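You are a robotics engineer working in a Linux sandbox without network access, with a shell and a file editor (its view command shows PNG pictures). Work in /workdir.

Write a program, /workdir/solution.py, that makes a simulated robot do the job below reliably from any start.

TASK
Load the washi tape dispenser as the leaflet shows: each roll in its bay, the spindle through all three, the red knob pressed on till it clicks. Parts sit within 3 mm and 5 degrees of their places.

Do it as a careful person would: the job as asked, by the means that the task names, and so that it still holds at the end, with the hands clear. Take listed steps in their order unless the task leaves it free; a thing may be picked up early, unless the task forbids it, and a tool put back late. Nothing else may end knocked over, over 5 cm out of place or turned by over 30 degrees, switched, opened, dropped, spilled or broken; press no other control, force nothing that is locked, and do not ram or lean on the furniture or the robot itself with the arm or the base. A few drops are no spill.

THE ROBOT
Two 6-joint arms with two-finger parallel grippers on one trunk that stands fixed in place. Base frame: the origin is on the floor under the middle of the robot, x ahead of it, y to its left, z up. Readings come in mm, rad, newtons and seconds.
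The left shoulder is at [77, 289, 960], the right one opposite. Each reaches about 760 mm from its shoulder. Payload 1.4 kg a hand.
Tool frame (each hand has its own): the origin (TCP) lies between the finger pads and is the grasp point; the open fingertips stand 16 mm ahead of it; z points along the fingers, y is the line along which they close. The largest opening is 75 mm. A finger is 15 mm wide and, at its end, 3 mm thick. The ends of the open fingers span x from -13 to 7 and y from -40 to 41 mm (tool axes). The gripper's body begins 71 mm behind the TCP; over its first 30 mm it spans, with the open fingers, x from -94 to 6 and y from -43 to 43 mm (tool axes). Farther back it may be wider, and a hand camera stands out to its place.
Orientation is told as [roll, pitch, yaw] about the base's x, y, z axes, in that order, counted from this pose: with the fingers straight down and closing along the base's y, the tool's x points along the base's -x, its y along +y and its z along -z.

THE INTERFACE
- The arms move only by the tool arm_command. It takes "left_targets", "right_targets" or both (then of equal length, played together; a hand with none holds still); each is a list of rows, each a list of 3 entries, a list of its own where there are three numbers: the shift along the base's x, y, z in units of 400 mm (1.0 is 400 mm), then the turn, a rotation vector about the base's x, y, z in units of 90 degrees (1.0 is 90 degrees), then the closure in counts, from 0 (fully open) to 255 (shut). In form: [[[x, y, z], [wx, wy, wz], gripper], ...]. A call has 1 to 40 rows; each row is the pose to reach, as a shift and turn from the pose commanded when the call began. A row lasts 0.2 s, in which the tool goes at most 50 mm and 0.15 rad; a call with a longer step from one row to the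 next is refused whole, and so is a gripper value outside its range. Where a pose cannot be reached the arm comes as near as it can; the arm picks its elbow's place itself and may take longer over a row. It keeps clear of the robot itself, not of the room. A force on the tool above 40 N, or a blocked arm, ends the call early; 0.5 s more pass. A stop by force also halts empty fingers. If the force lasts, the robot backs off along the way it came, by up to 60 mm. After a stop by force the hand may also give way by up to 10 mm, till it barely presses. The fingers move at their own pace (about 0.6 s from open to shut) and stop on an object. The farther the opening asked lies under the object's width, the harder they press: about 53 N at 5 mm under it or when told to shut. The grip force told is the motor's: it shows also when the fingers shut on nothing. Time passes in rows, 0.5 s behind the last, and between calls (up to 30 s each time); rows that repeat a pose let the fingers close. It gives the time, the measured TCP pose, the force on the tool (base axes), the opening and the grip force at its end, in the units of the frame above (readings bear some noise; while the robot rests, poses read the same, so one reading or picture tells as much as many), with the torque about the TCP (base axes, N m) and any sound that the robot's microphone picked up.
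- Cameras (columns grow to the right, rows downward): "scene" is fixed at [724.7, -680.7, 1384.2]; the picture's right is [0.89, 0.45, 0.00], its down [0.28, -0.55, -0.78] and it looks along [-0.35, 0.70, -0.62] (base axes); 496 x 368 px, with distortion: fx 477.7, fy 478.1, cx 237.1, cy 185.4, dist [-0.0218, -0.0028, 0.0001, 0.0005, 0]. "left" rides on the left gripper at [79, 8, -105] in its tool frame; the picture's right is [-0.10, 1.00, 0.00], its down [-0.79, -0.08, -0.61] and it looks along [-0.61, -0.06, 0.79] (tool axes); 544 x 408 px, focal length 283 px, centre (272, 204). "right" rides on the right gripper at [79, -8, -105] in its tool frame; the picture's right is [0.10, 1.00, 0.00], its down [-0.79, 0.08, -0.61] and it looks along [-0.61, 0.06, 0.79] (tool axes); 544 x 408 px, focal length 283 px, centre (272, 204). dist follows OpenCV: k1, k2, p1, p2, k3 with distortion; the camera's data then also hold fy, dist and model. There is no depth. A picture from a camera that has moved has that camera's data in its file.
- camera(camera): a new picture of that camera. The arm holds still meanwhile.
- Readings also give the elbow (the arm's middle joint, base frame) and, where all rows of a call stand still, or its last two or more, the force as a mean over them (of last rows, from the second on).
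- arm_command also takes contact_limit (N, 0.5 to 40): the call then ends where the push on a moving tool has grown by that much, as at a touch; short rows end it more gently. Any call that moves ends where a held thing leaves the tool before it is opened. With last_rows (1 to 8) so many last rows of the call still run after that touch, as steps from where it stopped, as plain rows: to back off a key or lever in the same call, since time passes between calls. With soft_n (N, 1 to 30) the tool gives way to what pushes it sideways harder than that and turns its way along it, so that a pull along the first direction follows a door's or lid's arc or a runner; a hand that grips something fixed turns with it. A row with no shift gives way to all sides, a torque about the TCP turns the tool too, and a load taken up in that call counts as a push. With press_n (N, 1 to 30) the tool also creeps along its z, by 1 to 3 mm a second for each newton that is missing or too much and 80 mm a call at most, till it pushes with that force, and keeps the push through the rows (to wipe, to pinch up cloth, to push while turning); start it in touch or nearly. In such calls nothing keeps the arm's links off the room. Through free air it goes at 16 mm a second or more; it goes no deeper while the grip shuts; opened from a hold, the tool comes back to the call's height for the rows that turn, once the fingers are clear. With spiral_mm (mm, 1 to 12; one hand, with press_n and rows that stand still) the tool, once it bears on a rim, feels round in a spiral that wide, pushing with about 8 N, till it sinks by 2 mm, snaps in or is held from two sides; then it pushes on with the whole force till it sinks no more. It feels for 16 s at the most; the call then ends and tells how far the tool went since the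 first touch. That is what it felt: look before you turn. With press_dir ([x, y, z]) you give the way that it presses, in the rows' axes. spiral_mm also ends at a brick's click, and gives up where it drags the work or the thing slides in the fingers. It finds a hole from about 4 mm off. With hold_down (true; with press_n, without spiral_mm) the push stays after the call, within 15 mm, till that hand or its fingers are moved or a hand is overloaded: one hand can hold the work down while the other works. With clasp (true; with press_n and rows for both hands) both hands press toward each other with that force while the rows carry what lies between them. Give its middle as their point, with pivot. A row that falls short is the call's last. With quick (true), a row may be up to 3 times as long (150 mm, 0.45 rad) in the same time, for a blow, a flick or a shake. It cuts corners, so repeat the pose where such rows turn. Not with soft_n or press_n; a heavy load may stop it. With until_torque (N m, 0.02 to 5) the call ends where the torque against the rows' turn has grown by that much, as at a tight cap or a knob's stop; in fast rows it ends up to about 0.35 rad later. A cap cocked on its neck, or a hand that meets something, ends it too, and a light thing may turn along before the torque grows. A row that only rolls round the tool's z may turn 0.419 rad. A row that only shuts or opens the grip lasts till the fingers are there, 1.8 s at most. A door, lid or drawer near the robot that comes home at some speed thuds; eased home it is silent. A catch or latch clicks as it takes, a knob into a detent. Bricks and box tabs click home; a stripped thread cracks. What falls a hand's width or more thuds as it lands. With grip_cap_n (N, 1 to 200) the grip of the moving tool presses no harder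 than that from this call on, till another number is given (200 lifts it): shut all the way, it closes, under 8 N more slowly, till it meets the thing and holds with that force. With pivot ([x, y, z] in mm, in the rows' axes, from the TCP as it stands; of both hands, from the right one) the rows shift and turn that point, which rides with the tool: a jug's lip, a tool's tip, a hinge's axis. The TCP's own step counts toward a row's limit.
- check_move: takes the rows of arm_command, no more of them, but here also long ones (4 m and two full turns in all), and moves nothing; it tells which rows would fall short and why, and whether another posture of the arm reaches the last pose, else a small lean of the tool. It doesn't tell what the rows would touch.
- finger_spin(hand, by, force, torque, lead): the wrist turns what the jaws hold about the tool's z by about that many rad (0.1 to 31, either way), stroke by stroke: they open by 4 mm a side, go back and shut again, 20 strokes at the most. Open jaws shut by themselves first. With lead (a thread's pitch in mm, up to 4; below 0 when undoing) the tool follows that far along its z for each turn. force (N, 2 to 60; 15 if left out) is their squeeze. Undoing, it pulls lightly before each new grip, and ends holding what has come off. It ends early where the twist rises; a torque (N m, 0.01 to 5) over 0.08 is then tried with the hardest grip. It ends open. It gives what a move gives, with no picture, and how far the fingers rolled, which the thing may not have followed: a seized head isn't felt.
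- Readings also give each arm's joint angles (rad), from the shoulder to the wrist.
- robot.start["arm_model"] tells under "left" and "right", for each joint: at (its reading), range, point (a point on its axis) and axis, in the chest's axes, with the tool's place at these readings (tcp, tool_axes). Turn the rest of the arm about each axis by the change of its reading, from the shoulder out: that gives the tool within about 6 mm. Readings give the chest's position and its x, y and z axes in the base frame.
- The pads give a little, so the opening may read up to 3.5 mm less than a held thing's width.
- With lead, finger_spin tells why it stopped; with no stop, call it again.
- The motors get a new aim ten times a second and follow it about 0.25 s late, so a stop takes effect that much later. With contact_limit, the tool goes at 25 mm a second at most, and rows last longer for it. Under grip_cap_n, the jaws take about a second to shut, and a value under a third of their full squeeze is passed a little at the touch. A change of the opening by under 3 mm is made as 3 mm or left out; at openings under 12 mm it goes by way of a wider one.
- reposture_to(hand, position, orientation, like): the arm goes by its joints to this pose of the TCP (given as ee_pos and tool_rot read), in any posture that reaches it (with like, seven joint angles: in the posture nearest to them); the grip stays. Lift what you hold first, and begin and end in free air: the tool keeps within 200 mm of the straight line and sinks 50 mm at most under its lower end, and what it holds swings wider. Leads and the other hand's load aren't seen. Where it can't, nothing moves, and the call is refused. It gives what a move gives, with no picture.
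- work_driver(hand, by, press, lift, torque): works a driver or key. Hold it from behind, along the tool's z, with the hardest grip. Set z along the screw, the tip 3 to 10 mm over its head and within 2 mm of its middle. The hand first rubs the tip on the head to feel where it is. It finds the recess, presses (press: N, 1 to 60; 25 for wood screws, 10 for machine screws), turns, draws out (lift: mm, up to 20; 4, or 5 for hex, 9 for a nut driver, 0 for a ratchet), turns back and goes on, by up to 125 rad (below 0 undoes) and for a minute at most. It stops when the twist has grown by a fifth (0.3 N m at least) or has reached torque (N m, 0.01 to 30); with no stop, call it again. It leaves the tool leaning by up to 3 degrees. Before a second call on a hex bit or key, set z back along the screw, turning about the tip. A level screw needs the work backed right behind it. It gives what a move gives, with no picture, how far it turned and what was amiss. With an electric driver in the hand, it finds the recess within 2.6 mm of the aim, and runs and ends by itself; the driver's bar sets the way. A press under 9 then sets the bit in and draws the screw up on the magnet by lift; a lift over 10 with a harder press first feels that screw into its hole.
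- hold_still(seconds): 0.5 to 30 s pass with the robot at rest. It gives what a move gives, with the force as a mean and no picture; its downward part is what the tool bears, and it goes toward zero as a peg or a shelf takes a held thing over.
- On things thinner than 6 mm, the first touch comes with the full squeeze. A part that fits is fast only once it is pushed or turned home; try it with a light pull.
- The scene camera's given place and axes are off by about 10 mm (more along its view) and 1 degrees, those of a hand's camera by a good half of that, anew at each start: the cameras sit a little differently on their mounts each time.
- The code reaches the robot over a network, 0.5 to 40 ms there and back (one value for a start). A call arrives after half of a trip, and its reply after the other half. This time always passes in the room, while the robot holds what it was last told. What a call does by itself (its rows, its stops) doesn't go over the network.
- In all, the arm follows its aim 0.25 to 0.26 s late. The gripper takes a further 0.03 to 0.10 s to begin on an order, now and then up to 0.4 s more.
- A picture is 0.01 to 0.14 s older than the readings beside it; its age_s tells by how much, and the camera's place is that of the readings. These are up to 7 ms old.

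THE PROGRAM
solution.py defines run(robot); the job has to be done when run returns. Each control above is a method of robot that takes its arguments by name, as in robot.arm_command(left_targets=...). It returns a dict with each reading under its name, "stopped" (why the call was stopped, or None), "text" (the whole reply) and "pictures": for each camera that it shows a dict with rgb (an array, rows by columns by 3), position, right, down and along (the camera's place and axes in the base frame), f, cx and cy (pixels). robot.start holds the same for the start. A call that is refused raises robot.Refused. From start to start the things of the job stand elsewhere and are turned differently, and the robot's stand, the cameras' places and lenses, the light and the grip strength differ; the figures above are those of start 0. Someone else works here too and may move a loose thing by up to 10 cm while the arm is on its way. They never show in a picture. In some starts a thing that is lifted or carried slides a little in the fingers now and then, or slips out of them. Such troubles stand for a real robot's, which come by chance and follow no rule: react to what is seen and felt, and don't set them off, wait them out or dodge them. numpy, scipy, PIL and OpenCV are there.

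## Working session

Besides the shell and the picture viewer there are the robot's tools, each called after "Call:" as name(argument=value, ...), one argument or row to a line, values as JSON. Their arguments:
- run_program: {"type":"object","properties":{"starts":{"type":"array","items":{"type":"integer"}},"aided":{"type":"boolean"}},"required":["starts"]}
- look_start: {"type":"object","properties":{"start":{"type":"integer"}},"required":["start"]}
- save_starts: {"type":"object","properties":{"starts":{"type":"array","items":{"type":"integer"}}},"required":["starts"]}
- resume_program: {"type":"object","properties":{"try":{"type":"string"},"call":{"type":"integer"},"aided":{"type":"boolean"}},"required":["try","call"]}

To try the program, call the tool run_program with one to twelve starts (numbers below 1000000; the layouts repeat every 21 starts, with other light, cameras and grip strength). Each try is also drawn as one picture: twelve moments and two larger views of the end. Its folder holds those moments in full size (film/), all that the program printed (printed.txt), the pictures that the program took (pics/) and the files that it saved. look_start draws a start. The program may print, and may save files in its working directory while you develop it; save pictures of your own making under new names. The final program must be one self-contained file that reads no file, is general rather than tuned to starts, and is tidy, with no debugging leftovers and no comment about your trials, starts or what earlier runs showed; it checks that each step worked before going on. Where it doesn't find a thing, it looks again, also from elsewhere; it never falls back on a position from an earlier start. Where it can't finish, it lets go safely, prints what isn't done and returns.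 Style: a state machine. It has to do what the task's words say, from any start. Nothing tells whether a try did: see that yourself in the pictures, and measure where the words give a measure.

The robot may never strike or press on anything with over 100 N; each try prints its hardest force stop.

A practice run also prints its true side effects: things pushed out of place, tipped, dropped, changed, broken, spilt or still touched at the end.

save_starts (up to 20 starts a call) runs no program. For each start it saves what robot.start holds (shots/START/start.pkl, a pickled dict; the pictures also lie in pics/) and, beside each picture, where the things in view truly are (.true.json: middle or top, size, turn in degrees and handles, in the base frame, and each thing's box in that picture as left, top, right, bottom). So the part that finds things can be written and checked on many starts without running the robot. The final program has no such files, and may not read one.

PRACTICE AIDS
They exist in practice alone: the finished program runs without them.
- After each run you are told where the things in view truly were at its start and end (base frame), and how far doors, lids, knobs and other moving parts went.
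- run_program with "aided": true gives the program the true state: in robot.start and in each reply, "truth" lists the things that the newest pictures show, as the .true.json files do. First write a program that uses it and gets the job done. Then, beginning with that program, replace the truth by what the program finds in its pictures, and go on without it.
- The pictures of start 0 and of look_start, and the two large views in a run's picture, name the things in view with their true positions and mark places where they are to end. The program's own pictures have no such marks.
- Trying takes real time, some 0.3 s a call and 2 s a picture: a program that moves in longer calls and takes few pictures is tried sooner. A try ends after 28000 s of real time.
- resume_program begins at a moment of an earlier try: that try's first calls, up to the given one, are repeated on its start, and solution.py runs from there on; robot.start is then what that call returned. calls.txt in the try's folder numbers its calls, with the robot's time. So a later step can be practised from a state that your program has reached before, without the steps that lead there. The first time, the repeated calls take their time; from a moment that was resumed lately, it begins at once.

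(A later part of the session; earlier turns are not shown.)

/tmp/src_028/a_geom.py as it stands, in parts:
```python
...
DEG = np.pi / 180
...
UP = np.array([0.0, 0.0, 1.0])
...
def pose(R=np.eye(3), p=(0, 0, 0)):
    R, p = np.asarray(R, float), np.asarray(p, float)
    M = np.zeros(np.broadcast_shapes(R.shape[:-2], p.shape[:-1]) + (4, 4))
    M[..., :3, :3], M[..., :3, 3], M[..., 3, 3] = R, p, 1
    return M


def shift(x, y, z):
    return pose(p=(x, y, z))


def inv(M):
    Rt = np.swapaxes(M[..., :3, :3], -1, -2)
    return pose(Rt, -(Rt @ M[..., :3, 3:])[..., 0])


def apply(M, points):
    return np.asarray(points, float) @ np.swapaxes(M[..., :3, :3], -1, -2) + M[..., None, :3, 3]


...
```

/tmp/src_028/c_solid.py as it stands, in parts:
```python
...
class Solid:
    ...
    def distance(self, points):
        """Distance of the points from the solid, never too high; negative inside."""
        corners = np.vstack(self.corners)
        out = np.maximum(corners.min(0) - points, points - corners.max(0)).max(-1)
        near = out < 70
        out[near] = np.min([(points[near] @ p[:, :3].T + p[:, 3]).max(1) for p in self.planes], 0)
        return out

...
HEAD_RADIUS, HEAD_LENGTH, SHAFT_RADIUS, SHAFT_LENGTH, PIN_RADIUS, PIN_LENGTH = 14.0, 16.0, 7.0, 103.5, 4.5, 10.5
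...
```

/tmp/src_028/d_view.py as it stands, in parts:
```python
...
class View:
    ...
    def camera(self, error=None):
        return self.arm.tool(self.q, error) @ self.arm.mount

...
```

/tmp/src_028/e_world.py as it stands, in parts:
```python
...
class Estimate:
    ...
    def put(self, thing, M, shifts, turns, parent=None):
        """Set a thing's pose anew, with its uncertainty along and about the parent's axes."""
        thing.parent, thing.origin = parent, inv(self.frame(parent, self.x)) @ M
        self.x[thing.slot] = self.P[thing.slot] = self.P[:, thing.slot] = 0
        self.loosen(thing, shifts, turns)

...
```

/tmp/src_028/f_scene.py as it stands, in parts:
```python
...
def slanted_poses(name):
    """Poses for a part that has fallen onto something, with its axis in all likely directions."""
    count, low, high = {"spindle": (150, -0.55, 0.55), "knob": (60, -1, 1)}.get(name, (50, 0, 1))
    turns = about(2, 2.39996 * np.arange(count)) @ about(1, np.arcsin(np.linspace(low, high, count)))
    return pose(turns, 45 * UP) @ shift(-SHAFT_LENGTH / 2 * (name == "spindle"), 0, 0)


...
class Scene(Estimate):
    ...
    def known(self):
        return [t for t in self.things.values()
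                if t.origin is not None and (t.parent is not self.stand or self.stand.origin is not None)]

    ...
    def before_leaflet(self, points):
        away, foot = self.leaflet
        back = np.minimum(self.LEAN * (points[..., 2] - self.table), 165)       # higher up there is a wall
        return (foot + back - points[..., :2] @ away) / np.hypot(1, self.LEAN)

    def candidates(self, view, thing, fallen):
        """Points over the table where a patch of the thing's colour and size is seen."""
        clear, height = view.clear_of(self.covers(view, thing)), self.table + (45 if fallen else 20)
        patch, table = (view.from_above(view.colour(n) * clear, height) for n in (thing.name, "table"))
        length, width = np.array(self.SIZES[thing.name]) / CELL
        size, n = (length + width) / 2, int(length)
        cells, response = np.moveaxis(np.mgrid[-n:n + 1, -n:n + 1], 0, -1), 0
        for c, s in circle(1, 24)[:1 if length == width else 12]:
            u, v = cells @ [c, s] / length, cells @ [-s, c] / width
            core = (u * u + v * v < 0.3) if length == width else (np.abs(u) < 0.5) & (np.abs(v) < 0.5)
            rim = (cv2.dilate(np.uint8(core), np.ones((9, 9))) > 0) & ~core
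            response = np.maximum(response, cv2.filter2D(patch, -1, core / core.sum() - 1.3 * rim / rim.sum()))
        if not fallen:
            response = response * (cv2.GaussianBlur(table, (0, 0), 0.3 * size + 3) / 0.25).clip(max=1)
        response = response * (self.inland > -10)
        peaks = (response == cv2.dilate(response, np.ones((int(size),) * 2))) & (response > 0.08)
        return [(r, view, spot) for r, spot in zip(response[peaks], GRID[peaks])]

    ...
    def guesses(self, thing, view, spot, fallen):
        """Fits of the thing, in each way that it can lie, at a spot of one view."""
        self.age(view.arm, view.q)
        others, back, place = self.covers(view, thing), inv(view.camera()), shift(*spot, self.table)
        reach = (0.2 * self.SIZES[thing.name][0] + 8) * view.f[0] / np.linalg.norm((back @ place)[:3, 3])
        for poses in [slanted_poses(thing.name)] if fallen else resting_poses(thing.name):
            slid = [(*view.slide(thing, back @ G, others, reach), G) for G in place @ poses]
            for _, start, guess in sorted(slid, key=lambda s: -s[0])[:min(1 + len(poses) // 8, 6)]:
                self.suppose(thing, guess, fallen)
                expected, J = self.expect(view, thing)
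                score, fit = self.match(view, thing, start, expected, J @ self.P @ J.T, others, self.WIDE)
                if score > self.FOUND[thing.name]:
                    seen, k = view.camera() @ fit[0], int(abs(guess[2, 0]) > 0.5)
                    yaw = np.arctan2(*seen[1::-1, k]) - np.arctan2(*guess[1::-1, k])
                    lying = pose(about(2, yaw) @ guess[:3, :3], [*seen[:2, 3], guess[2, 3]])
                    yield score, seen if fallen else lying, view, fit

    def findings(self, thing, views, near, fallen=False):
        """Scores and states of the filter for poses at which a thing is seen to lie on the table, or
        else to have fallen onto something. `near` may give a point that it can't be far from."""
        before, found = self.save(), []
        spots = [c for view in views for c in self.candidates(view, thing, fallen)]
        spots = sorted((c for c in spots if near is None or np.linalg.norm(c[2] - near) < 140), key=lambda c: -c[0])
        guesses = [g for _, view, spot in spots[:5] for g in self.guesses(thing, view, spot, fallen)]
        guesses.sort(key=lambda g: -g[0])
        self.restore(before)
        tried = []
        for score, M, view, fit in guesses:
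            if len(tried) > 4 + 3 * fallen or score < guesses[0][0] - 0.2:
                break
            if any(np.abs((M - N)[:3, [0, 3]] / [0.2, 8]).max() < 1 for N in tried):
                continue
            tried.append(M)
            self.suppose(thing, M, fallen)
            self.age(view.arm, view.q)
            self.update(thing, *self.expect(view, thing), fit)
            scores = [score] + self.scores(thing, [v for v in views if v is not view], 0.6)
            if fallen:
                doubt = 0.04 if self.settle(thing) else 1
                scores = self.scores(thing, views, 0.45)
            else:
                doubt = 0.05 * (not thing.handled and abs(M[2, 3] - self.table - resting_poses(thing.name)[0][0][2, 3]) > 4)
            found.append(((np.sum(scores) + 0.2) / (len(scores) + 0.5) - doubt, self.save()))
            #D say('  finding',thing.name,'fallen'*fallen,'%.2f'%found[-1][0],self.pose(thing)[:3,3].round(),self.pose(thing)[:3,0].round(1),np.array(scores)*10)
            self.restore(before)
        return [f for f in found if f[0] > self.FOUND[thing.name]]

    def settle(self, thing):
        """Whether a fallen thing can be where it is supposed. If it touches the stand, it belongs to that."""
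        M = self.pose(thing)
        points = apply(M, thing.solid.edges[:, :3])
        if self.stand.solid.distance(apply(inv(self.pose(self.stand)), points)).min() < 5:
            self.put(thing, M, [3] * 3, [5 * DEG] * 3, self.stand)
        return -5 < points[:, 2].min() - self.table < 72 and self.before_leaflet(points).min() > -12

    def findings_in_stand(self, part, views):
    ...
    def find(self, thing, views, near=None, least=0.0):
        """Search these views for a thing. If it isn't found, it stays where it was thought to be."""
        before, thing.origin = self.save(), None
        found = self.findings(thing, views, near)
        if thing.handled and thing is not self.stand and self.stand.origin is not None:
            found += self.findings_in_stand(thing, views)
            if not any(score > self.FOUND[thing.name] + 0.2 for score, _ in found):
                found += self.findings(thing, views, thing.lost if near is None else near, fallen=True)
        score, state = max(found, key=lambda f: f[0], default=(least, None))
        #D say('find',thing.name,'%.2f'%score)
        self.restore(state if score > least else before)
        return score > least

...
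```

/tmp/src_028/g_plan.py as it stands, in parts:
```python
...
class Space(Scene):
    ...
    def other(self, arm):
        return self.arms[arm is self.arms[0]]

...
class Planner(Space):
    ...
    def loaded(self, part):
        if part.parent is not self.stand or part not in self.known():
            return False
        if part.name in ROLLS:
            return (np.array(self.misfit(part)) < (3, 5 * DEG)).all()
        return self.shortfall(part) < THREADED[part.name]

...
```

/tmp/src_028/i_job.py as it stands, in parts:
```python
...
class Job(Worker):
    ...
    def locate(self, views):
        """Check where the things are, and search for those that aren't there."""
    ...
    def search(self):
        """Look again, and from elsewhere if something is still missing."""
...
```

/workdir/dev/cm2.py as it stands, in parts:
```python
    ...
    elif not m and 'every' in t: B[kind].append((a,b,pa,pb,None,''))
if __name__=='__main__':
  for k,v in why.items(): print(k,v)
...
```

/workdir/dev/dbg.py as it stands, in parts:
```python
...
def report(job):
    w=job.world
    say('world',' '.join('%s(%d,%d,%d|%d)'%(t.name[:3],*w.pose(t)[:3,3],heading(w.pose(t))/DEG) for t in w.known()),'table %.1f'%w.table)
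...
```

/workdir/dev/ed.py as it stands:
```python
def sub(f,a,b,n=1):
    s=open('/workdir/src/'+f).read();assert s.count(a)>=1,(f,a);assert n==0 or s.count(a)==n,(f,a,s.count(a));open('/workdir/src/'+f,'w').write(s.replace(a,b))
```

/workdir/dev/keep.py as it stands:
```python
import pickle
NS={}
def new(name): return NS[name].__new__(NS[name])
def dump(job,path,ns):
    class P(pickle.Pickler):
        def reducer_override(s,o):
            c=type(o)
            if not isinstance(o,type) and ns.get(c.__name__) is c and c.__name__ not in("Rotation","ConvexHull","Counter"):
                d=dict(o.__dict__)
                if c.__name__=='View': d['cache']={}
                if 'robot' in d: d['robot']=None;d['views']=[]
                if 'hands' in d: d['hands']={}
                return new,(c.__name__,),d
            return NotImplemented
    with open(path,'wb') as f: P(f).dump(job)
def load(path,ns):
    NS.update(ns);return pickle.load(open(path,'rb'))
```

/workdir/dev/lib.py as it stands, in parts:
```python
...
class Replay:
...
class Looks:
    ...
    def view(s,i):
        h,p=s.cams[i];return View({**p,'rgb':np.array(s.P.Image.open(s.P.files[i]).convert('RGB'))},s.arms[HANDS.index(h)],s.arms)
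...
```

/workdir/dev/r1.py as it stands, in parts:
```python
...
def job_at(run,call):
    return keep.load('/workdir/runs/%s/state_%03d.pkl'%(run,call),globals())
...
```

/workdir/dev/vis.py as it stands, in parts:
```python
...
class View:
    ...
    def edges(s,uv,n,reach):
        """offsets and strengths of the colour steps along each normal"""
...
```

View /workdir/v/a.png

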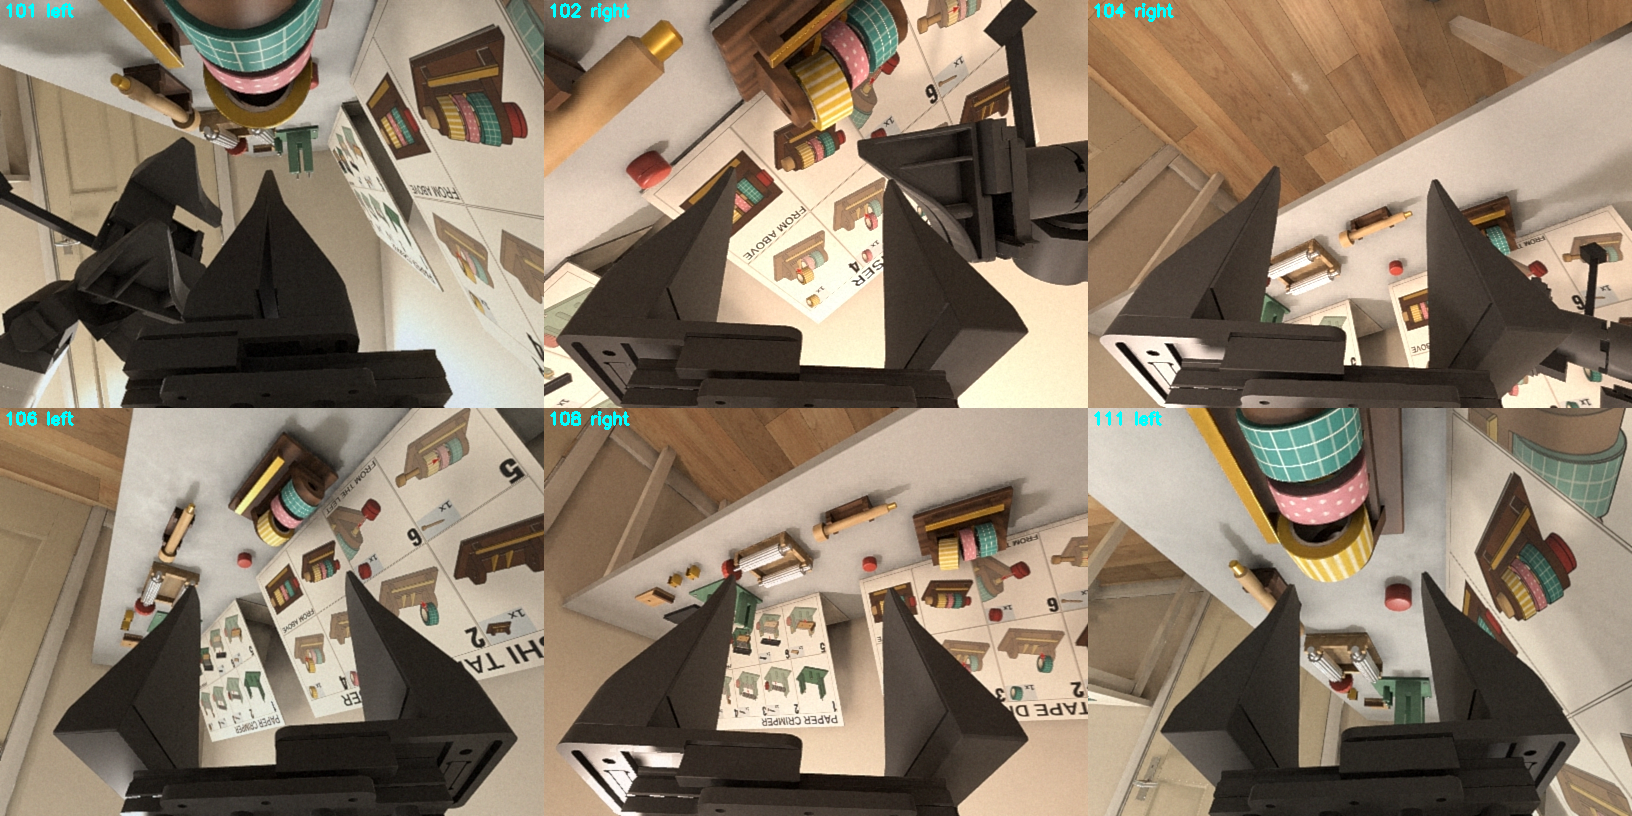

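```bash
cd /workdir; sed -n '/^19[5-9]/,/^206/p' runs/029_start38/log.txt | cut -c1-150 | tail -22; echo ...; sed -n '/^25[3-9]/,/^282/p' runs/029_start38/log.txt | grep -v "pic .* 0.[6-9]" | cut -c1-170 | head -70
```

```text
195   glide left 1 miss 1.3 [0.6 1.1 0.2]
196   glide left 2 miss 1.4 [-0.9 -0.1  1. ]
197   glide left 3 miss 2.9 [ 1.4 -0.5  2.5]
199     pic 78 l stand 0.74 
199     pic 78 l pink 0.77 
199     pic 78 r stand 0.79 
199     pic 78 r pink 0.59 
199 bring pink [-3.3  9.  60. ] off [-0.1 -1.  -2.2] 0.1 in hand [ 0.3  1.  -0.  -0.4  0.8 -0.2]
200   glide left 0 miss 5.8 [-0.3  0.5 -5.8]
202     pic 80 l stand 0.81 
202     pic 80 r stand 0.79 
202     pic 80 r pink 0.60 
202 before release [-0.1 -0.3  6.9]
204   glide left 0 miss 2.3 [-0.6  0.4 -2.2]
206     pic 82 l stand 0.70 
...
253   glide right 2 miss 2.0 [1.3 0.1 1.5]
254   glide right 3 miss 1.3 [0.4 0.8 0.9]
256 bring yellow [25.3  9.  60. ] off [ 0.5 -0.4 -0.7] 0.1 in hand [ 0.2 -1.8  0.5  0.4  0.5  0.2]
257   glide right 0 miss 1.7 [ 1.3  0.3 -1.1]
259 before release [ 0.9 -1.1  2.3]
261   glide right 0 miss 2.2 [ 1.1 -0.3  1.9]
263     loosen yellow left [ 2.3  0.1  0.   0.  -4.5 -1.1]
263 seated yellow [ 1.9  0.  -1.7] [56.7 -0.3  5.7]
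263 == STATE choose
263 CHECKPOINT choose
263 world sta(561,-20,735|-89) tea(570,6,778|-89) pin(570,-19,778|-89) yel(570,-47,777|-90) spi(462,-130,760|103) kno(466,119,745|84) table 736.4
263 == STATE fetch yellow right 1.7 [ 580. -120.]
263 CHECKPOINT fetch
263 go left 1 2.0
264 go right 2 2.0
268   glide right 0 miss 1.3 [-0.   0.2  1.2]
270   glide right 0 miss 1.3 [-0.8 -0.   1. ]
272   glide right 0 miss 2.9 [1.4 0.3 2.6]
273   glide right 1 miss 2.5 [ 1.4 -0.1  2. ]
274   glide right 2 miss 1.1 [ 0.3 -0.2  1.1]
275   glide right 3 miss 1.8 [1.7 0.3 0.3]
276 clasp yellow 46.9 [ 0.5  1.7 -0.  -0.3 -0.  -0.4]
277   glide right 0 miss 33.5 [ 7.   7.2 31.7]
278     loosen yellow right [ 3.5 -0.5  3.1  0.1  5.3  0.9]
278 == STATE set_down
278 CHECKPOINT set_down
278 go right 3 -1.9
279 TEXT ['heard: thud']
282     pic 114 r stand 0.08 LOW
```

```bash
cd /workdir; cat dev/r1.py; cat src/c_solid.py | sed -n 1,172p
```

```text
# explain low-ease routes: replays a run's geometry from looks/checkpoints
from lib import *
import keep
def explain(w,arm,q,width,load=None):
    other=[a for a in w.arms if a is not arm][0]
    c,r,want=w.spheres(arm,q[None],width,load);c=c[0];n=len(hand_spheres(width))
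    poses={t:None for t in w.known() if load and load in (t,t.parent)}
    name=lambda i,n,m:'hand%s'%hand_spheres(width)[i,:3].round() if i<n else 'load' if i<m-8 else ['wrist','motor','elbow','end','f1','f2','f3','heel'][i-m+8]
    f=(w.distance(c,poses)-r)/want;i=f.argmin();h=c[i,2]-w.table
    d=dict(table=h,trunk=max(c[i,0]-125,c[i,2]-1000),leaf=w.before_leaflet(c[i])-10,clutter=max(look_up(w.open,c[i][None])[0]-6,h-CLUTTER_HEIGHT),**{t.name:t.solid.distance(apply(inv(w.pose(t)),c[i][None]))[0] for t in w.known() if t not in poses})
    th,sz,_=w.spheres(other,other.q[None],other.width);th=th[0];D=cdist(c,th)-sz-r[:,None];D[:,sz==0]=999;a,b=np.unravel_index(D.argmin(),D.shape)
    return 'room %.1f | %s-%s %.1f at %s| arms %s-%s %.1f'%(arm.room(q)/.12,name(i,n,len(c)),min(d,key=d.get),f[i],c[i].round(),name(a,n,len(c)),name(b,n,len(th)),(D.min()-10)/15)
def job_at(run,call):
    return keep.load('/workdir/runs/%s/state_%03d.pkl'%(run,call),globals())
def show(w,arm,goal,width=75):
    r=w.route(arm,goal,width,w.other(arm).q);path,least=r.path,r.ease;load=w.held(arm);other=[a for a in w.arms if a is not arm][0]
    print(arm.hand,'least %.1f'%least,[arm.tool(q)[:3,3].round() for q in [arm.q,*path]],'other',other.tool()[:3,3].round())
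    P=np.vstack([np.linspace(a,b,12) for a,b in zip([arm.q,*path],path)]);e=w.ease_at(arm,P,width,{t:None for t in w.known() if load and load in (t,t.parent)},load,[other.q]);print(e)
    print('  ',explain(w,arm,P[e.argmin()],width,load))


# ---------------------------------------------------------------- shapes

class Solid:
    """Convex pieces, with points along their edges to match against pictures."""

    def __init__(self):
        self.corners, self.planes = [], []
        self.edges = np.zeros((0, 14))      # point, tangent, normals of both faces, sharpness, weight
        self.faces = np.zeros((0, 6))       # point, normal

    def add(self, corners, weight=1.0, step=2.5):
        corners = np.asarray(corners, float)
        hull = ConvexHull(corners)
        self.corners.append(corners)
        self.planes.append(np.unique(hull.equations.round(4), axis=0))
        normals, rows = hull.equations[:, :3], []
        for (i, k), j in np.ndenumerate(hull.neighbors):
            bend = normals[i] @ normals[j]
            if weight and j > i and bend < 0.99999:
                a, b = corners[np.delete(hull.simplices[i], k)]
                length = np.linalg.norm(b - a)
                n = int(length / step) + 1
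                rows += [[*(a + (b - a) * (t + 0.5) / n), *(b - a) / length, *normals[i], *normals[j],
                          bend < 0.6, weight * length / n] for t in range(n)]
        self.edges = np.vstack([self.edges, *rows])
        triangles, dice = corners[hull.simplices], np.random.default_rng(0)
        areas = np.linalg.norm(np.cross(triangles[:, 1] - triangles[:, 0], triangles[:, 2] - triangles[:, 0]), axis=1)
        picks = dice.choice(len(areas), int(weight * min(hull.area / 25, 250)), p=areas / areas.sum())
        points = (dice.dirichlet([1, 1, 1], len(picks))[..., None] * triangles[picks]).sum(1)
        self.faces = np.vstack([self.faces, np.c_[points, normals[picks]]])
        return self

    def block(self, x, y, z, weight=1.0):
        return self.add([(a, b, c) for a in x for b in y for c in z], weight)

    def prism(self, x, outline, weight=1.0):
        return self.add([(a, b, c) for a in x for b, c in outline], weight)

    def lathe(self, profile, weight=1.0):
        return self.add([(x, *p) for x, r in profile for p in circle(r, 32)], weight)

    def ring(self, x, facing, radius, centre=(0, 0), weight=1.0):
        """A circle drawn on a face that looks along x."""
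        n = int(2.5 * radius)
        rows = [[x, *(centre + radius * p), 0, -p[1], p[0], facing, 0, 0, facing, 0, 0, 1, weight * 2.5]
                for p in circle(1, n)]
        self.edges = np.vstack([self.edges, rows])
        return self

    def hides(self, eye, points, margin=-0.15):
        """Which points lie in or behind the solid, seen from the eye."""
        hidden = np.zeros(len(points), bool)
        for planes in self.planes:
            rate = (points - eye) @ planes[:, :3].T + 1e-9
            t = (margin - planes[:, :3] @ eye - planes[:, 3]) / rate
            hidden |= np.where(rate > 0, t, 1).min(1).clip(max=1) > np.where(rate < 0, t, 0).max(1).clip(min=0)
        return hidden

    def distance(self, points):
        """Distance of the points from the solid, never too high; negative inside."""
        corners = np.vstack(self.corners)
        out = np.maximum(corners.min(0) - points, points - corners.max(0)).max(-1)
        near = out < 70
        out[near] = np.min([(points[near] @ p[:, :3].T + p[:, 3]).max(1) for p in self.planes], 0)
        return out

    def skin(self, eye):
        """Points on the faces that the eye sees."""
        points = self.faces[((eye - self.faces[:, :3]) * self.faces[:, 3:]).sum(1) > 0, :3]
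        return points[~self.hides(eye, points)]

    def visible(self, eye):
        """The edges that the eye sees. Those that merge with the outline at a grazing angle weigh less."""
        e, rays = self.edges.copy(), eye - self.edges[:, :3]
        low, high = np.sort([(rays * e[:, k:k + 3]).sum(1) for k in (6, 9)], 0) / np.linalg.norm(rays, axis=1)
        e[:, 13] *= np.where(low > 0, e[:, 12] * (5 * low).clip(max=1), high > 0)
        e = e[e[:, 13] > 0]
        return e[~self.hides(eye, e[:, :3])]


# The stand's frame lies on the table under its middle; x runs along the spindle from the knob's
# side to the head's side, and the cutter is at -y. A part's x is its axis; the knob's points to its mouth.
AXIS = np.array([9.0, 43.0])
INNER, OUTER = 38.5, 50.5                   # faces of the uprights
ROLL_RADIUS = 24.0
ROLLS = {"teal": (21.0, -27.0), "pink": (16.0, -2.5), "yellow": (26.0, 24.5)}   # width, middle of the bay
KNOB_RADIUS, KNOB_LENGTH = 14.0, 18.0
HEAD_RADIUS, HEAD_LENGTH, SHAFT_RADIUS, SHAFT_LENGTH, PIN_RADIUS, PIN_LENGTH = 14.0, 16.0, 7.0, 103.5, 4.5, 10.5
REST_HEIGHT = 24.0


def stand_solid():
    base = [(66, 47.4, 5.6), (64.6, 48.8, 5.6), (66, 47.4, 13.8), (64.6, 48.8, 13.8), (64.6, 47.4, 15.2)]
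    s = Solid().add([(i * x, j * y, z) for x, y, z in base for i in (-1, 1) for j in (-1, 1)])
    s.block((-50.4, 50.4), (-46, -36), (31.3, 33.9))
    arch = AXIS + np.vstack([[(y, z) for y in (-27.8, 27.8) for z in (-27.8, -26)], circle(21, 18, 0.24, np.pi - 0.24)])
    for k in (-1, 1):
        s.prism((k * INNER, k * OUTER), arch).block((k * 39, k * 50), (-44.7, -37.3), (15.2, 31.3))
        s.ring(k * INNER, -k, 7.3, AXIS, 0.5).ring(k * OUTER, k, 7.3, AXIS, 0.5)
        s.prism((-INNER - 1, INNER + 1), AXIS + [(0, -31), (k * 25, -31), (k * 25, -14.5), (k * 21, -14.5)], 0.5)
    for x in (-13.5, 8.5):
        s.add([(x + dx, AXIS[0] + dy, z) for dy in (-23.2, 23.2)
               for dx, z in ((-2, 13), (2, 13), (-2, 28), (2, 28), (0, 32))], 0.5)
    return s


def roll_solid(width, cores=(16.8, 15.0)):
    s = Solid().lathe([(-width / 2, ROLL_RADIUS), (width / 2, ROLL_RADIUS)])
    for k in (-1, 1):
        for radius in cores:
            s.ring(k * width / 2, k, radius, weight=0.7)
    return s


def knob_solid(c=1.6, d=0.8):
    r, x = KNOB_RADIUS, KNOB_LENGTH / 2
    return Solid().lathe([(-x, r - c), (c - x, r), (x - d, r), (x, r - d)]).ring(x, 1, 5.5)


def spindle_solid():
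    """Its origin is the middle of the head, and x points to the pin."""
    x, r = HEAD_LENGTH / 2, HEAD_RADIUS
    end = x + SHAFT_LENGTH
    s = Solid().lathe([(-x, r - 1.5), (1.5 - x, r), (x - 1.5, r), (x, r - 1.5)], 2)
    s.lathe([(x - 1, SHAFT_RADIUS), (end - 2.2, SHAFT_RADIUS), (end, SHAFT_RADIUS - 2.2)])
    return s.lathe([(end - 1, PIN_RADIUS), (end + PIN_LENGTH - 1, PIN_RADIUS), (end + PIN_LENGTH, PIN_RADIUS - 1)])


# A finger in the tool frame, from the tip up: front corner (x, z), back corner (x, z), thickness.
FINGER = [((7, 16), (-6, 15), 2.5), ((7, -12), (-28, -11), 7), ((7, -28), (-40, -27), 13.5),
          ((7, -53), (-52, -43), 25), ((7, -62), (-52, -62), 25)]


@cache
def hand_solid(width, with_camera=True):
    s, half = Solid(), width / 2
    for k in (-1, 1):
        for piece in (FINGER[:2], FINGER[1:3], FINGER[2:]):
            s.add([(x, k * (half + y), z) for *ends, thick in piece for x, z in ends for y in (0, thick)], 0)
    s.block((-95, 7), (-half - 35, half + 35), (-72, -61), 0).block((-94, 7), (-43, 43), (-101, -71), 0)
    if with_camera:
        s.block((67, 101), (-16, 16), (-129, -95), 0)
        s.add([(x, y, z + dz) for x, z in ((-12, -140), (70, -120)) for y in (-9, 9) for dz in (-8, 8)], 0)
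    return s.block((-76, -12), (-32, 32), (-200, -101), 0)


LIMBS = [Solid().prism(x, circle(42, 8), 0) for x in ((-40, 250), (-35, 92))]     # forearm and wrist


# The outline of the right hand's open fingers as its camera sees it: x, y from the pad, z.
FINGER_OUTLINES = [
    (1, [(-41.3, 23.9, -61.9), (7, 24.2, -61.7), (6.1, 25.1, -53.2), (6.4, 19.9, -41.6), (7.1, 13.4, -28.3),
         (7.2, 6.5, -12.1), (8.3, 1.1, 13.2), (4.8, 0.1, 16.9), (-6.3, -0.3, 14.8), (-28.4, 0.2, -11.4),
         (-52.3, 1, -42.9)]),
    (-1, [(4.1, 34.6, -73.2), (3.4, 34.9, -63), (6.9, 31.8, -63.3), (6.9, 13.7, -63.3)]),
    (-1, [(-40.8, -1, -34.7), (-27.3, -0.8, -11.7), (-4.8, -0.1, 15.3), (7.2, 0, 13.8), (6.5, -3, 15.5),
          (6.4, -7.6, -10.7), (7, -13, -24.9), (6.1, -24, -49.2), (4.6, -25.1, -67), (-52.8, -34.8, -60.8)]),
    (0, [(-0.8, 19.9, -69.8), (-0.6, -3.1, -69.8)])]


def finger_outline(side, width):
    """Points on the outline of the fingers, and its direction there."""
    points, tangents = [], []
    for moves, corners in FINGER_OUTLINES:
        corners = (np.array(corners) + [0, moves * width / 2, 0]) * [1, -side, 1]
        for a, b in zip(corners[:-1], corners[1:]):
            n = int(np.linalg.norm(b - a) / 2.5) + 1
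            points += [a + (b - a) * (t + 0.5) / n for t in range(n)]
            tangents += [-side * unit(b - a)] * n
    return np.array(points), np.array(tangents)
```

```bash
cd /workdir/dev && export OMP_NUM_THREADS=1 OPENBLAS_NUM_THREADS=1 && cat > t.py <<'E'
from ed import sub
sub('f_scene.py','''    return pose(turns, 45 * UP) @ shift(-SHAFT_LENGTH / 2 * (name == "spindle"), 0, 0)''','''    return pose(turns) @ shift(-SHAFT_LENGTH / 2 * (name == "spindle"), 0, 0)''')
sub('f_scene.py','self.table + (45 if fallen else 20)','self.table + (fallen or 20)')
sub('f_scene.py','inv(view.camera()), shift(*spot, self.table)\n','inv(view.camera()), shift(*spot, self.table + fallen)\n')
sub('f_scene.py','''    def findings(self, thing, views, near, fallen=False):
        """Scores and states of the filter for poses at which a thing is seen to lie on the table, or
        else to have fallen onto something. `near` may give a point that it can't be far from."""''','''    def findings(self, thing, views, near, fallen=0):
        """Scores and states of the filter for poses at which a thing is seen to lie on the table, or
        on something else at about the height `fallen`. `near` may give a point that it can't be far from."""''')
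sub('f_scene.py','4 + 3 * fallen or','(7 if fallen else 4) or')
sub('f_scene.py',"'fallen'*fallen","fallen")
sub('f_scene.py','''                doubt = 0.04 if self.settle(thing) else 1
                scores = self.scores(thing, views, 0.45)
''','''                self.settle(thing)
                scores = self.scores(thing, views, 0.45)
                doubt = 0.04 + 0.1 * max(0, self.overlap(thing) - 3)
''')
sub('f_scene.py','''        """Whether a fallen thing can be where it is supposed. If it touches the stand, it belongs to that."""
        M = self.pose(thing)
        points = apply(M, thing.solid.edges[:, :3])
        if self.stand.solid.distance(apply(inv(self.pose(self.stand)), points)).min() < 5:
            self.put(thing, M, [3] * 3, [5 * DEG] * 3, self.stand)
        return -5 < points[:, 2].min() - self.table < 72 and self.before_leaflet(points).min() > -12
''','''        """A fallen thing that touches the stand belongs to that."""
        if self.parted(thing, self.stand) < 5:
            self.put(thing, self.pose(thing), [3] * 3, [5 * DEG] * 3, self.stand)

    def parted(self, thing, other):
        return other.solid.distance(apply(inv(self.pose(other)) @ self.pose(thing), thing.solid.faces[:, :3])).min()

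    def overlap(self, thing):
        """How far a thing is supposed to be inside something else, or higher than anything that could bear it."""
        points = apply(self.pose(thing), thing.solid.edges[:, :3])
        bottom = points[:, 2].min() - self.table
        inside = [-self.parted(thing, other) for other in self.known() if other is not thing]
        return max(-bottom, bottom - 70, -10 - self.before_leaflet(points).min(), *inside)
''')
sub('f_scene.py','''            if not any(score > self.FOUND[thing.name] + 0.2 for score, _ in found):
                found += self.findings(thing, views, thing.lost if near is None else near, fallen=True)
''','''            for height in (58, 30):
                if not any(score > self.FOUND[thing.name] + 0.3 for score, _ in found):
                    found += self.findings(thing, views, thing.lost if near is None else near, height)
''')
E
python t.py; cat > f1.py <<'E'
# f1.py run call name: repeat the search that starts at this checkpoint
import os;os.environ['D']='1'
from r1 import *
class Got(Exception): pass
def views_at(run,call):
    job=job_at(run,call);R=Replay(run);R.i=call;R.k=sum(x[0]=='camera' for x in R.R[:call+1]);job.robot=R
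    def loc(v): raise Got(v)
    job.locate=loc;o=STATE['out'];STATE['out']=open(os.devnull,'w')
    try: job.search()
    except Got as g: STATE['out']=o;del job.locate;return job,g.args[0]
if __name__=='__main__':
  for a in sys.argv[1:]:
    run,call=a.split(':');job,V=views_at(run,int(call));t0=time.time();job.locate(V);report(job);print(run,'%.0f s'%(time.time()-t0),[(t.name,job.world.loaded(t)) for t in job.parts if t.parent is job.stand])
E
python f1.py 029_start23:100 029_start9:27 029_start0:181 029_start2:80 029_start2:149 029_start38:54 2>&1 | grep -v "loosen\|judge spindle"
```

```text
108 judge stand [6.1 6.3 6.2 6.8]
108 judge teal [8.7 8.1 8.9 7.4]
108 judge pink [8.8 4.5 7.7 7.6]
108   finding yellow 0 0.51 [555. 130. 762.] [-0.5  0.8  0. ] [5.7]
108   finding yellow 0 0.42 [565. 140. 751.] [ 0.  0. -1.] [4.3]
108 judge yellow [4.4 5.2 5.5]
108   finding yellow 58 0.62 [533. 113. 792.] [ 0.6 -0.8 -0.2] [5.5 7.5 6.8 7.8]
108   finding yellow 58 0.12 [542. 121. 774.] [-0.7 -0.6 -0.4] [5.2]
108   finding yellow 30 0.40 [551. 129. 766.] [ 0.6 -0.8 -0.1] [6.9]
108   finding yellow 30 -0.56 [567. 141. 753.] [-0.8 -0.4 -0.4] []
108   finding yellow 30 -0.01 [558. 136. 764.] [-0.6 -0.5 -0.6] [0.3 3.5 4.5]
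108   finding yellow 30 0.01 [561. 139. 753.] [-0.1  0.1 -1. ] [1.  4.8]
108 find yellow 0.62
108 judge knob [8.5 8.3 8.1 8.2]
108 world sta(511,126,738|-50) tea(500,154,781|-50) pin(516,134,781|-51) yel(533,112,791|-50) spi(571,-87,762|132) kno(644,27,747|-162) table 738.5
029_start23 8 s [('teal', np.True_), ('pink', np.True_), ('yellow', np.False_)]
 33 judge stand [7.5 5.3 7.5 6.9]
 33   finding teal 0 0.38 [590.  -9. 763.] [-0.1  1.  -0. ] [5.5 3.7 2.2]
 33   finding teal 0 0.32 [612. -12. 749.] [ 0. -0. -1.] [4.3 1.7]
 33 judge teal [4.5 0.1 5.9 5.4]
 33   finding teal 58 -1.77 [657. -13. 780.] [ 0.1  1.  -0.2] [ 5.7 -0.8 -0.1  1. ]
 33   finding teal 58 0.15 [632.  -7. 782.] [ 0.3  0.9 -0.3] [ 5.4 -0.4  1.1  0.2]
 33   finding teal 58 -1.52 [654.  -7. 779.] [-0.3  0.9 -0.2] [ 5.2 -0.2  0.4  1.2]
 33   finding teal 58 -1.72 [658.  -6. 785.] [ 0.2 -1.   0.1] [ 4.6 -0.3  0.2  1. ]
 33   finding teal 58 0.04 [543. 100. 780.] [ 0.3 -0.8 -0.6] [ 4.4 -1.5 -1.9]
 33   finding teal 58 0.21 [507.  10. 797.] [ 0.2  0.9 -0.3] [ 4.4 -0.2  3.3  1.6]
 33   finding teal 30 0.68 [557.   1. 793.] [-0.1 -1.   0.2] [6.7 8.2 8.1 7.6]
 33   finding teal 30 0.70 [557.   2. 794.] [ 0.1  1.  -0.3] [7.  8.3 8.  7.7]
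 33   finding teal 30 0.69 [557.   1. 793.] [ 0.1  1.  -0.2] [6.7 8.2 8.  7.8]
 33   finding teal 30 -1.79 [657. -13. 780.] [ 0.1  1.  -0.3] [ 5.7 -0.8 -0.1  1. ]
 33   finding teal 30 0.20 [572.   1. 782.] [ 0.3  0.9 -0.3] [ 5.2 -0.9  5.8  5.8]
 33   finding teal 30 0.22 [612.  -3. 762.] [-0.5 -0.2 -0.9] [0.5 3.8 2.8]
 33   finding teal 30 0.03 [573.   2. 782.] [ 0.4 -0.9 -0.2] [ 3.7 -0.3  4.4  5.1]
 33   finding teal 30 0.18 [629.  -8. 775.] [-0.2  1.  -0.2] [ 5.2 -0.3  1.5  1.3]
 33 find teal 0.70
 33 judge pink [6.7 6.4]
 33 judge yellow [7.1 7.1 6.6]
 33 judge knob [8.  8.7]
 33 world sta(546,-23,738|-91) tea(556,2,793|86) pin(502,167,746|87) yel(415,139,751|90) spi(472,-237,762|77) kno(504,246,747|-111) table 738.8
029_start9 16 s [('teal', np.False_)]
187 judge stand [7.7 8.2 7. ]
187 judge teal [8.4 8.8 9. ]
187 judge pink [6.6 8.7 7.1]
187 judge yellow [5.5 8.5 7.9]
187   finding spindle 0 0.60 [ 665. -219.  752.] [-0.7  0.7 -0.1] [7.9 5.8 5.4]
187   finding spindle 0 0.59 [ 658. -216.  760.] [-0.7  0.7  0. ] [7.7 5.7 5.3]
187   finding spindle 58 -4.74 [ 639. -195.  768.] [-0.6  0.5 -0.7] [8.4 0.  7.  1.3]
187   finding spindle 58 0.27 [ 599. -188.  827.] [ 0.5 -0.7 -0.4] [ 5.5 -0.5  5.6  1.3]
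187   finding spindle 58 0.30 [ 574. -140.  763.] [ 0.7 -0.7 -0.1] [4.1 6.3 4.  4.5]
187   finding spindle 58 0.26 [ 660. -275.  784.] [-0.4  0.8  0.4] [ 6.2  0.5  4.8 -0. ]
187   finding spindle 58 0.36 [ 648. -206.  758.] [-0.7  0.7  0. ] [8.7 4.3 7.5 4.2]
187   finding spindle 58 0.24 [ 645. -266.  790.] [-0.4  0.9  0.3] [5.5 0.4 4.4 0.3]
187   finding spindle 58 0.26 [ 585. -165.  832.] [ 0.4 -0.8 -0.3] [ 5.4  3.5 -0.5]
187   finding spindle 58 0.46 [ 651. -207.  754.] [-0.7  0.7  0.1] [9.2 4.3 6.4 4.3]
187   finding spindle 30 0.58 [ 663. -217.  752.] [-0.8  0.6  0.1] [6.  7.7 6. ]
187   finding spindle 30 -6.77 [ 662. -216.  749.] [-0.6  0.5 -0.7] [1.  7.8 1.6]
187   finding spindle 30 0.62 [ 662. -219.  753.] [-0.8  0.6  0.1] [8.3 6.1 7.4 6. ]
187   finding spindle 30 0.32 [ 691. -310.  763.] [-0.5  0.8  0.4] [6.2 1.2 4.8 2. ]
187   finding spindle 30 0.31 [ 574. -136.  757.] [ 0.7 -0.7 -0. ] [6.3 5.4 4.6]
187   finding spindle 30 0.18 [ 579. -142.  761.] [ 0.8 -0.6 -0.2] [3.3 3.5 5. ]
187   finding spindle 30 0.31 [ 673. -299.  773.] [-0.4  0.9  0.4] [6.2 0.6 4.5 2.3]
187   finding spindle 30 0.62 [ 661. -218.  756.] [-0.8  0.6  0.1] [8.  6.2 7.5 6.1]
187 find spindle 0.62
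187 judge knob [9.5 8.1]
187 world sta(545,-87,737|-51) tea(535,-59,780|-51) pin(551,-79,780|-51) yel(567,-100,781|-51) spi(662,-219,752|139) kno(421,-165,746|-115) table 737.6
029_start0 27 s [('teal', np.True_), ('pink', np.True_), ('yellow', np.True_)]
 86 judge stand [6.3 6.7 7.1 6.9]
 86 judge teal [8.3 5.7 7.9 7.1]
 86   finding pink 0 0.54 [535. 158. 763.] [-0.7  0.7  0. ] [6.2 5.3]
 86 judge pink [8.3 5.  9.  6.1]
 86 find pink 0.65
 86 judge yellow [5.9 6.1]
 86 judge knob [8.3 8.7 8.5]
 86 world sta(511,126,739|-50) tea(500,153,782|-49) pin(516,134,782|-49) yel(362,147,751|-147) spi(572,-87,762|132) kno(645,28,747|-179) table 738.8
029_start2 2 s [('teal', np.True_), ('pink', np.True_)]
155 judge stand [6.4 6.9 6.6]
155 judge teal [7.5 8.7 7.3]
155 judge pink [4.8 8.3 8. ]
155 judge yellow [7.8 8.7 7.3]
155   finding spindle 0 0.49 [551.  76. 753.] [ 0.6 -0.8 -0.1] [5.8 5.1 4.2]
155   finding spindle 0 0.55 [613. -14. 760.] [-0.6  0.8  0. ] [5.5 6.  5.7]
155   finding spindle 0 0.29 [ 652. -287.  763.] [-0.7  0.7 -0. ] [5.4 2.2 0.5]
155   finding spindle 0 0.47 [541.  79. 763.] [ 0.6 -0.8 -0. ] [5.2 5.7 3.6]
155   finding spindle 0 0.26 [ 660. -303.  753.] [-0.7  0.7 -0.1] [ 5.   2.3 -0.1]
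155   finding spindle 58 0.56 [618. -20. 759.] [-0.6  0.8  0.1] [7.8 6.2 6.2 4.8]
155   finding spindle 58 0.36 [542.  73. 764.] [ 0.6 -0.8 -0. ] [5.7 6.5 4.9 3.4]
155   finding spindle 58 0.13 [611.  -5. 754.] [-0.6  0.8  0. ] [6.5 1.3 5.3 4.2]
155   finding spindle 58 0.29 [546.  70. 763.] [ 0.6 -0.8 -0. ] [5.  6.3 4.7 2.9]
155   finding spindle 30 0.32 [545.  75. 760.] [ 0.6 -0.8 -0. ] [5.5 6.6 5.7 3.7]
155   finding spindle 30 0.55 [620. -20. 755.] [-0.6  0.8  0.1] [7.9 6.  6.1 4.4]
155   finding spindle 30 0.57 [616. -19. 761.] [-0.6  0.8  0. ] [7.9 6.4 6.5 4.6]
155   finding spindle 30 0.55 [618. -21. 757.] [-0.6  0.8  0.1] [7.7 6.2 6.1 4.4]
155   finding spindle 30 0.53 [615. -21. 762.] [-0.6  0.8  0. ] [7.  6.2 6.1 4.2]
155   finding spindle 30 0.40 [555.  65. 757.] [ 0.6 -0.8  0. ] [3.8 5.5 5.7 2.7]
155 find spindle 0.57
155 judge knob [8.  7.9 8.2 8.3]
155 world sta(511,126,739|-50) tea(500,154,782|-50) pin(516,135,782|-50) yel(533,113,782|-50) spi(616,-19,760|128) kno(645,27,747|171) table 738.9
029_start2 25 s [('teal', np.True_), ('pink', np.True_), ('yellow', np.True_)]
 60 judge stand [8.1 7.3 7.5 7. ]
 60   finding teal 0 0.70 [ 563. -226.  746.] [-0.  0. -1.] [8.  6.7 7.4 7.6]
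 60 judge teal [3.1 2.3 0.9]
 60 find teal 0.70
 60 judge pink [6.8 6.8 6. ]
 60 judge yellow [7.7 7.6 6.6]
 60 judge knob [8.5 8.2 8.7]
 60 world sta(561,-20,733|-90) tea(563,-225,745|101) pin(564,127,742|91) yel(458,44,747|95) spi(462,-131,759|103) kno(467,119,743|-31) table 735.0
029_start38 3 s []
```

```bash
cd /workdir; for f in runs/02[3-8]*/log.txt; do grep -A3 "clasp" $f | awk '/clasp/{n=$3;d=0} /glide/{if(!d&&n!=""){print n,$6};d=1}'; done | sort -k1,1 -k2,2n | awk '{a[$1]=a[$1]" "$2} END{for(k in a){n=split(a[k],b," ");print k,n,b[int(n/2)],b[n-2],b[n-1],b[n]}}'; cat src/d_view.py
```

```text
stand 39 2.5 4.5 5.2 5.6
spindle 70 2.9 6.5 6.6 8.5
yellow 42 1.8 4.8 7.9 8.1
pink 39 1.7 4.6 5.2 7.1
knob 53 2.1 5.3 7.2 8.5
teal 41 1.8 6.4 7.8 8.9


# ---------------------------------------------------------------- pictures

def picture_pose(picture):
    U, _, V = np.linalg.svd(np.array([picture["right"], picture["down"], picture["along"]]).T)
    return pose(U @ V, picture["position"])


# Ranges of hue, saturation and brightness, with the table taken as white.
COLOURS = {"stand": [(8, 34), (0.22, 1), (0, 0.65)], "teal": [(150, 195), (0.15, 1), (0.1, 9)],
           "pink": [(-35, 5), (0.13, 0.42), (0.35, 9)], "yellow": [(39, 68), (0.36, 1), (0.3, 9)],
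           "spindle": [(26, 44), (0.2, 0.52), (0.55, 9)], "knob": [(-8, 14), (0.42, 1), (0.2, 9)],
           "table": [(-99, 399), (-1, 0.13), (0.35, 9)]}
CELL = 4.0
GRID = np.moveaxis(np.mgrid[140:860:CELL, -520:520:CELL], 0, -1)    # the ground within reach


class View:
    """One picture of a hand's camera. Poses handed to it are in the camera's frame."""

    def __init__(self, picture, arm, arms=()):
        self.arm, self.width = arm, arm.width
        self.q = arm.motor_joints(picture_pose(picture) @ inv(arm.given_mount))
        self.postures = [(a, self.q if a is arm else a.q, a.width) for a in arms]
        self.f = np.array([picture["f"], picture.get("fy", picture["f"])])
        self.centre = np.array([picture["cx"], picture["cy"]]) - 0.5
        self.image = cv2.GaussianBlur(np.asarray(picture["rgb"], np.float32), (0, 0), 0.6)
        self.size = np.array(self.image.shape[1::-1])
        self.cache = {}

    def camera(self, error=None):
        return self.arm.tool(self.q, error) @ self.arm.mount

    def project(self, points):
        return points[..., :2] / np.maximum(points[..., 2:], 1) * self.f + self.centre

    def inside(self, uv, margin=3):
        return ((uv > margin) & (uv < self.size - 1 - margin)).all(-1)

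    def sample(self, image, uv):
        return cv2.remap(image, np.asarray(uv, np.float32), None, cv2.INTER_LINEAR, borderMode=cv2.BORDER_REPLICATE)

    def normals(self, points, tangents):
        """Pixels of edge points, the edges' normals there and the pixels to a millimetre along them."""
        uv = self.project(points)
        t = self.project(points + tangents) - uv
        scale = np.linalg.norm(t, axis=-1) + 1e-9
        return uv, t[..., ::-1] * [-1, 1] / scale[..., None], scale

    def sees(self, points, others):
        seen = (points[:, 2] > 25) & self.inside(self.project(points))
        for other, place, margin in others:
            back = inv(place)
            seen[seen] = ~other.hides(back[:3, 3], apply(back, points[seen]), margin)
        return seen

    def outline(self, solid, M, others):
        """The solid's edge points that are in sight, with pixels, normals and length in pixels."""
        edges = solid.visible(inv(M)[:3, 3])
        points = apply(M, edges[:, :3])
        seen = self.sees(points, others)
        edges = edges[seen]
        uv, normals, scale = self.normals(points[seen], edges[:, 3:6] @ M[:3, :3].T)
        return edges[:, :3], uv, normals, edges[:, 13] * scale

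    def silhouette(self, solid, M):
        mask = np.zeros(self.image.shape[:2], np.uint8)
        for corners in solid.corners:
            points = apply(M, corners)
            if points[:, 2].max() > 20:
                uv = self.project(np.c_[points[:, :2], points[:, 2].clip(min=5)]).clip(-2e4, 2e4)
                cv2.fillConvexPoly(mask, cv2.convexHull((uv * 8).astype(np.int32)), 1, shift=3)
        return mask

    def colour(self, name):
        """How much each pixel has the colour of this thing."""
        if "hsv" not in self.cache:
            soft = cv2.GaussianBlur(self.image, (0, 0), 0.7)
            glare = ((soft[..., :1] - 235) / 15).clip(0, 1)
            hsv = cv2.cvtColor(np.float32(soft / self.arm.white), cv2.COLOR_RGB2HSV)
            hsv[..., 0] = (hsv[..., 0] + 60) % 360 - 60
            self.cache["hsv"] = hsv, glare
        if name not in self.cache:
            (hsv, glare), (low, high) = self.cache["hsv"], np.float32(COLOURS[name]).T
            if name != "table":             # glare pales a colour and turns it toward yellow
                low, high = low * (1 - glare * np.float32([0, 0.4, 0])), high + glare * np.float32([25, 0, 0])
            depth = np.minimum(hsv - low, high - hsv) / np.float32([5, 0.06, 0.12])
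            self.cache[name] = (depth.min(2) + 0.5).clip(0, 1)
        return self.cache[name]

    def unclear(self):
        """How much each pixel is too bright or too dark to tell its colour."""
        hsv, glare = self.cache["hsv"]
        return np.maximum(glare[..., 0], (3 - 10 * hsv[..., 2]).clip(0, 1))

    def clear_of(self, others):
        mask = sum(self.silhouette(solid, M) for solid, M, _ in others)
        return np.float32(cv2.dilate(mask, np.ones((5, 5))) == 0)

    def at(self, image, points):
        """The image's values where these points of the room are seen, and zero outside it."""
        uv = self.project(apply(inv(self.camera()), points))
        return cv2.remap(image, np.float32(uv), None, cv2.INTER_LINEAR)

    def from_above(self, image, height):
        return self.at(image, np.dstack([GRID, np.full(GRID.shape[:2], height)]))

    def steps(self, uv, normals, reach, rising=False):
        """Places and strengths of the steps of colour along each normal."""
        offsets = np.arange(-reach - 1, reach + 1.1, 0.5)
        grid = uv[:, None] + offsets[:, None] * normals[:, None]
        along = normals[:, None, ::-1] * [1, -1]
        colours = sum(self.sample(self.image, grid + k * along) for k in (-1.2, 0, 1.2)) / 3
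        change = colours[:, 2:] - colours[:, :-2]
        size = change.mean(2).clip(min=0) * 1.7 if rising else np.linalg.norm(change, axis=2)
        a, b, c = size[:, :-2], size[:, 1:-1], size[:, 2:]
        peak = (b > a) & (b >= c)
        k = b / (3 + 0.05 * colours[:, 2:-2].mean(2))
        places = offsets[2:-2] + peak * 0.25 * (a - c) / np.minimum(a - 2 * b + c, -1e-6)
        return places, peak * k * k / (1 + k * k) * (0.5 + k.clip(max=6) / 12)

    def pull(self, M, points, uv, normals, length, steps, blur):
        """Least squares terms that draw the points of a thing at M to the steps, and how well they agree."""
        places, strength = steps
        seen = apply(M, points)
        miss = places - ((self.project(seen) - uv) * normals).sum(1)[:, None]
        near = strength * np.exp(-0.5 * (miss / blur) ** 2)
        total = near.sum(1)
        weight = total / (total + 0.25) * length / 5 / (blur ** 2 + 0.1)
        n = normals * self.f
        g = np.c_[n, -(n * seen[:, :2]).sum(1) / seen[:, 2]] / seen[:, 2:] @ M[:3, :3]
        J = np.c_[g, np.cross(points, g)]
        return (J.T @ (J * weight[:, None]), J.T @ (weight * (near * miss).sum(1) / (total + 1e-9)),
                near.max(1) @ length / length.sum())

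    def fit(self, solid, M, expected, spread, others, blurs):
        """Fit a solid's edges to the picture from pose M on; `spread` is the covariance of `expected`."""
        prior = np.linalg.inv(spread)
        for blur in blurs:
            points, uv, normals, length = self.outline(solid, M, others)
            if length.sum() < 20:
                return None
            steps = self.steps(uv, normals, int(2.5 * blur + 1.5))
            for _ in range(4):
                H, g, _ = self.pull(M, points, uv, normals, length, steps, blur)
                M = M @ twist(np.linalg.solve(H + prior, g + prior @ untwist(inv(M) @ expected)))
        return (M, *self.pull(M, points, uv, normals, length, steps, 0.8))

    def patch(self, thing, M, others):
        """Pixels of points on the thing's faces that are in sight."""
        points = apply(M, thing.solid.skin(inv(M)[:3, 3]))
        return self.project(points[self.sees(points, others)])

    def slide(self, thing, M, others, reach):
        """Slide a thing across the picture to where its edges and its colour meet the picture's best."""
        if "directions" not in self.cache:
            soft = cv2.GaussianBlur(self.image, (0, 0), 1.0)
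            gx, gy = (cv2.Sobel(soft, -1, k, 1 - k) / (16 + 0.24 * soft.mean(2, keepdims=True)) for k in (1, 0))
            maps = [((gx * float(c) + gy * float(s)) ** 2).sum(2) for c, s in circle(1, 16)[:8]]
            maps = [cv2.GaussianBlur(m / (1 + m), (0, 0), 1.3) for m in maps]
            self.cache["directions"] = [np.pad(m - 0.7 * o, 60) for m, o in zip(maps, maps[4:] + maps[:4])]
        _, uv, normals, length = self.outline(thing.solid, M, others)
        patch, reach = self.patch(thing, M, others), int(min(reach, 60))
        if length.sum() < 20 or len(patch) < 5:
            return 0, M

        def window(image, pixel):
            x, y = np.round(pixel).astype(int) + 60
            return image[y - reach:y + reach + 1, x - reach:x + reach + 1]
        ways = np.round(np.arctan2(normals[:, 1], normals[:, 0]) * 8 / np.pi).astype(int) % 8
        some, colour = range(0, len(uv), len(uv) // 200 + 1), np.pad(self.colour(thing.name), 60)
        total = sum(length[i] * window(self.cache["directions"][ways[i]], uv[i]) for i in some) / (length[some].sum() + 20)
        total *= 0.1 + np.mean([window(colour, p) for p in patch[::len(patch) // 60 + 1]], 0)
        best = np.array(np.unravel_index(total.argmax(), total.shape))[::-1] - reach
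        a, b = (unit([*(uv.mean(0) + d - self.centre) / self.f, 1]) for d in (0, best))
        return total.max(), pose(rot(np.cross(a, b))) @ M


def locate_camera(arm, views):
    """Find where the camera sits on the hand from the outline of the open fingers."""
    view, given = views[0], inv(arm.given_mount)
    points, tangents = finger_outline(arm.side, view.width)
    light = cv2.GaussianBlur(np.mean([np.log(v.image.mean(2) + 10) for v in views], 0), (0, 0), 2.5)
    grid = np.mgrid[-20:21:2, -20:21:2, -20:21:2].reshape(3, -1).T
    uv, normals, _ = view.normals(apply(given, points) + grid[:, None], tangents @ given[:3, :3].T)
    rise = (view.sample(light, uv + 4 * normals) - view.sample(light, uv - 4 * normals)).clip(-0.6, 0.6)
    M = shift(*grid[(rise * view.inside(uv)).mean(1).argmax()]) @ given
    prior = np.diag([0, 0, 0, 1, 1, 1]) * 10 / (0.6 * DEG) ** 2
    for blur in (4, 3, 2, 1.5, 1, 0.7, 0.7):
        uv, normals, scale = view.normals(apply(M, points), tangents @ M[:3, :3].T)
        terms = [v.pull(M, points, uv, normals, 2.5 * scale * view.inside(uv) / len(views),
                        v.steps(uv, normals, int(3 * blur + 1), rising=True), blur) for v in views]
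        H, g, agreement = (sum(t) for t in zip(*terms))
        M = M @ twist(np.linalg.solve(H + prior, g + prior @ untwist(inv(M) @ given)))
    arm.mount = inv(M)
    return agreement / len(views)
```

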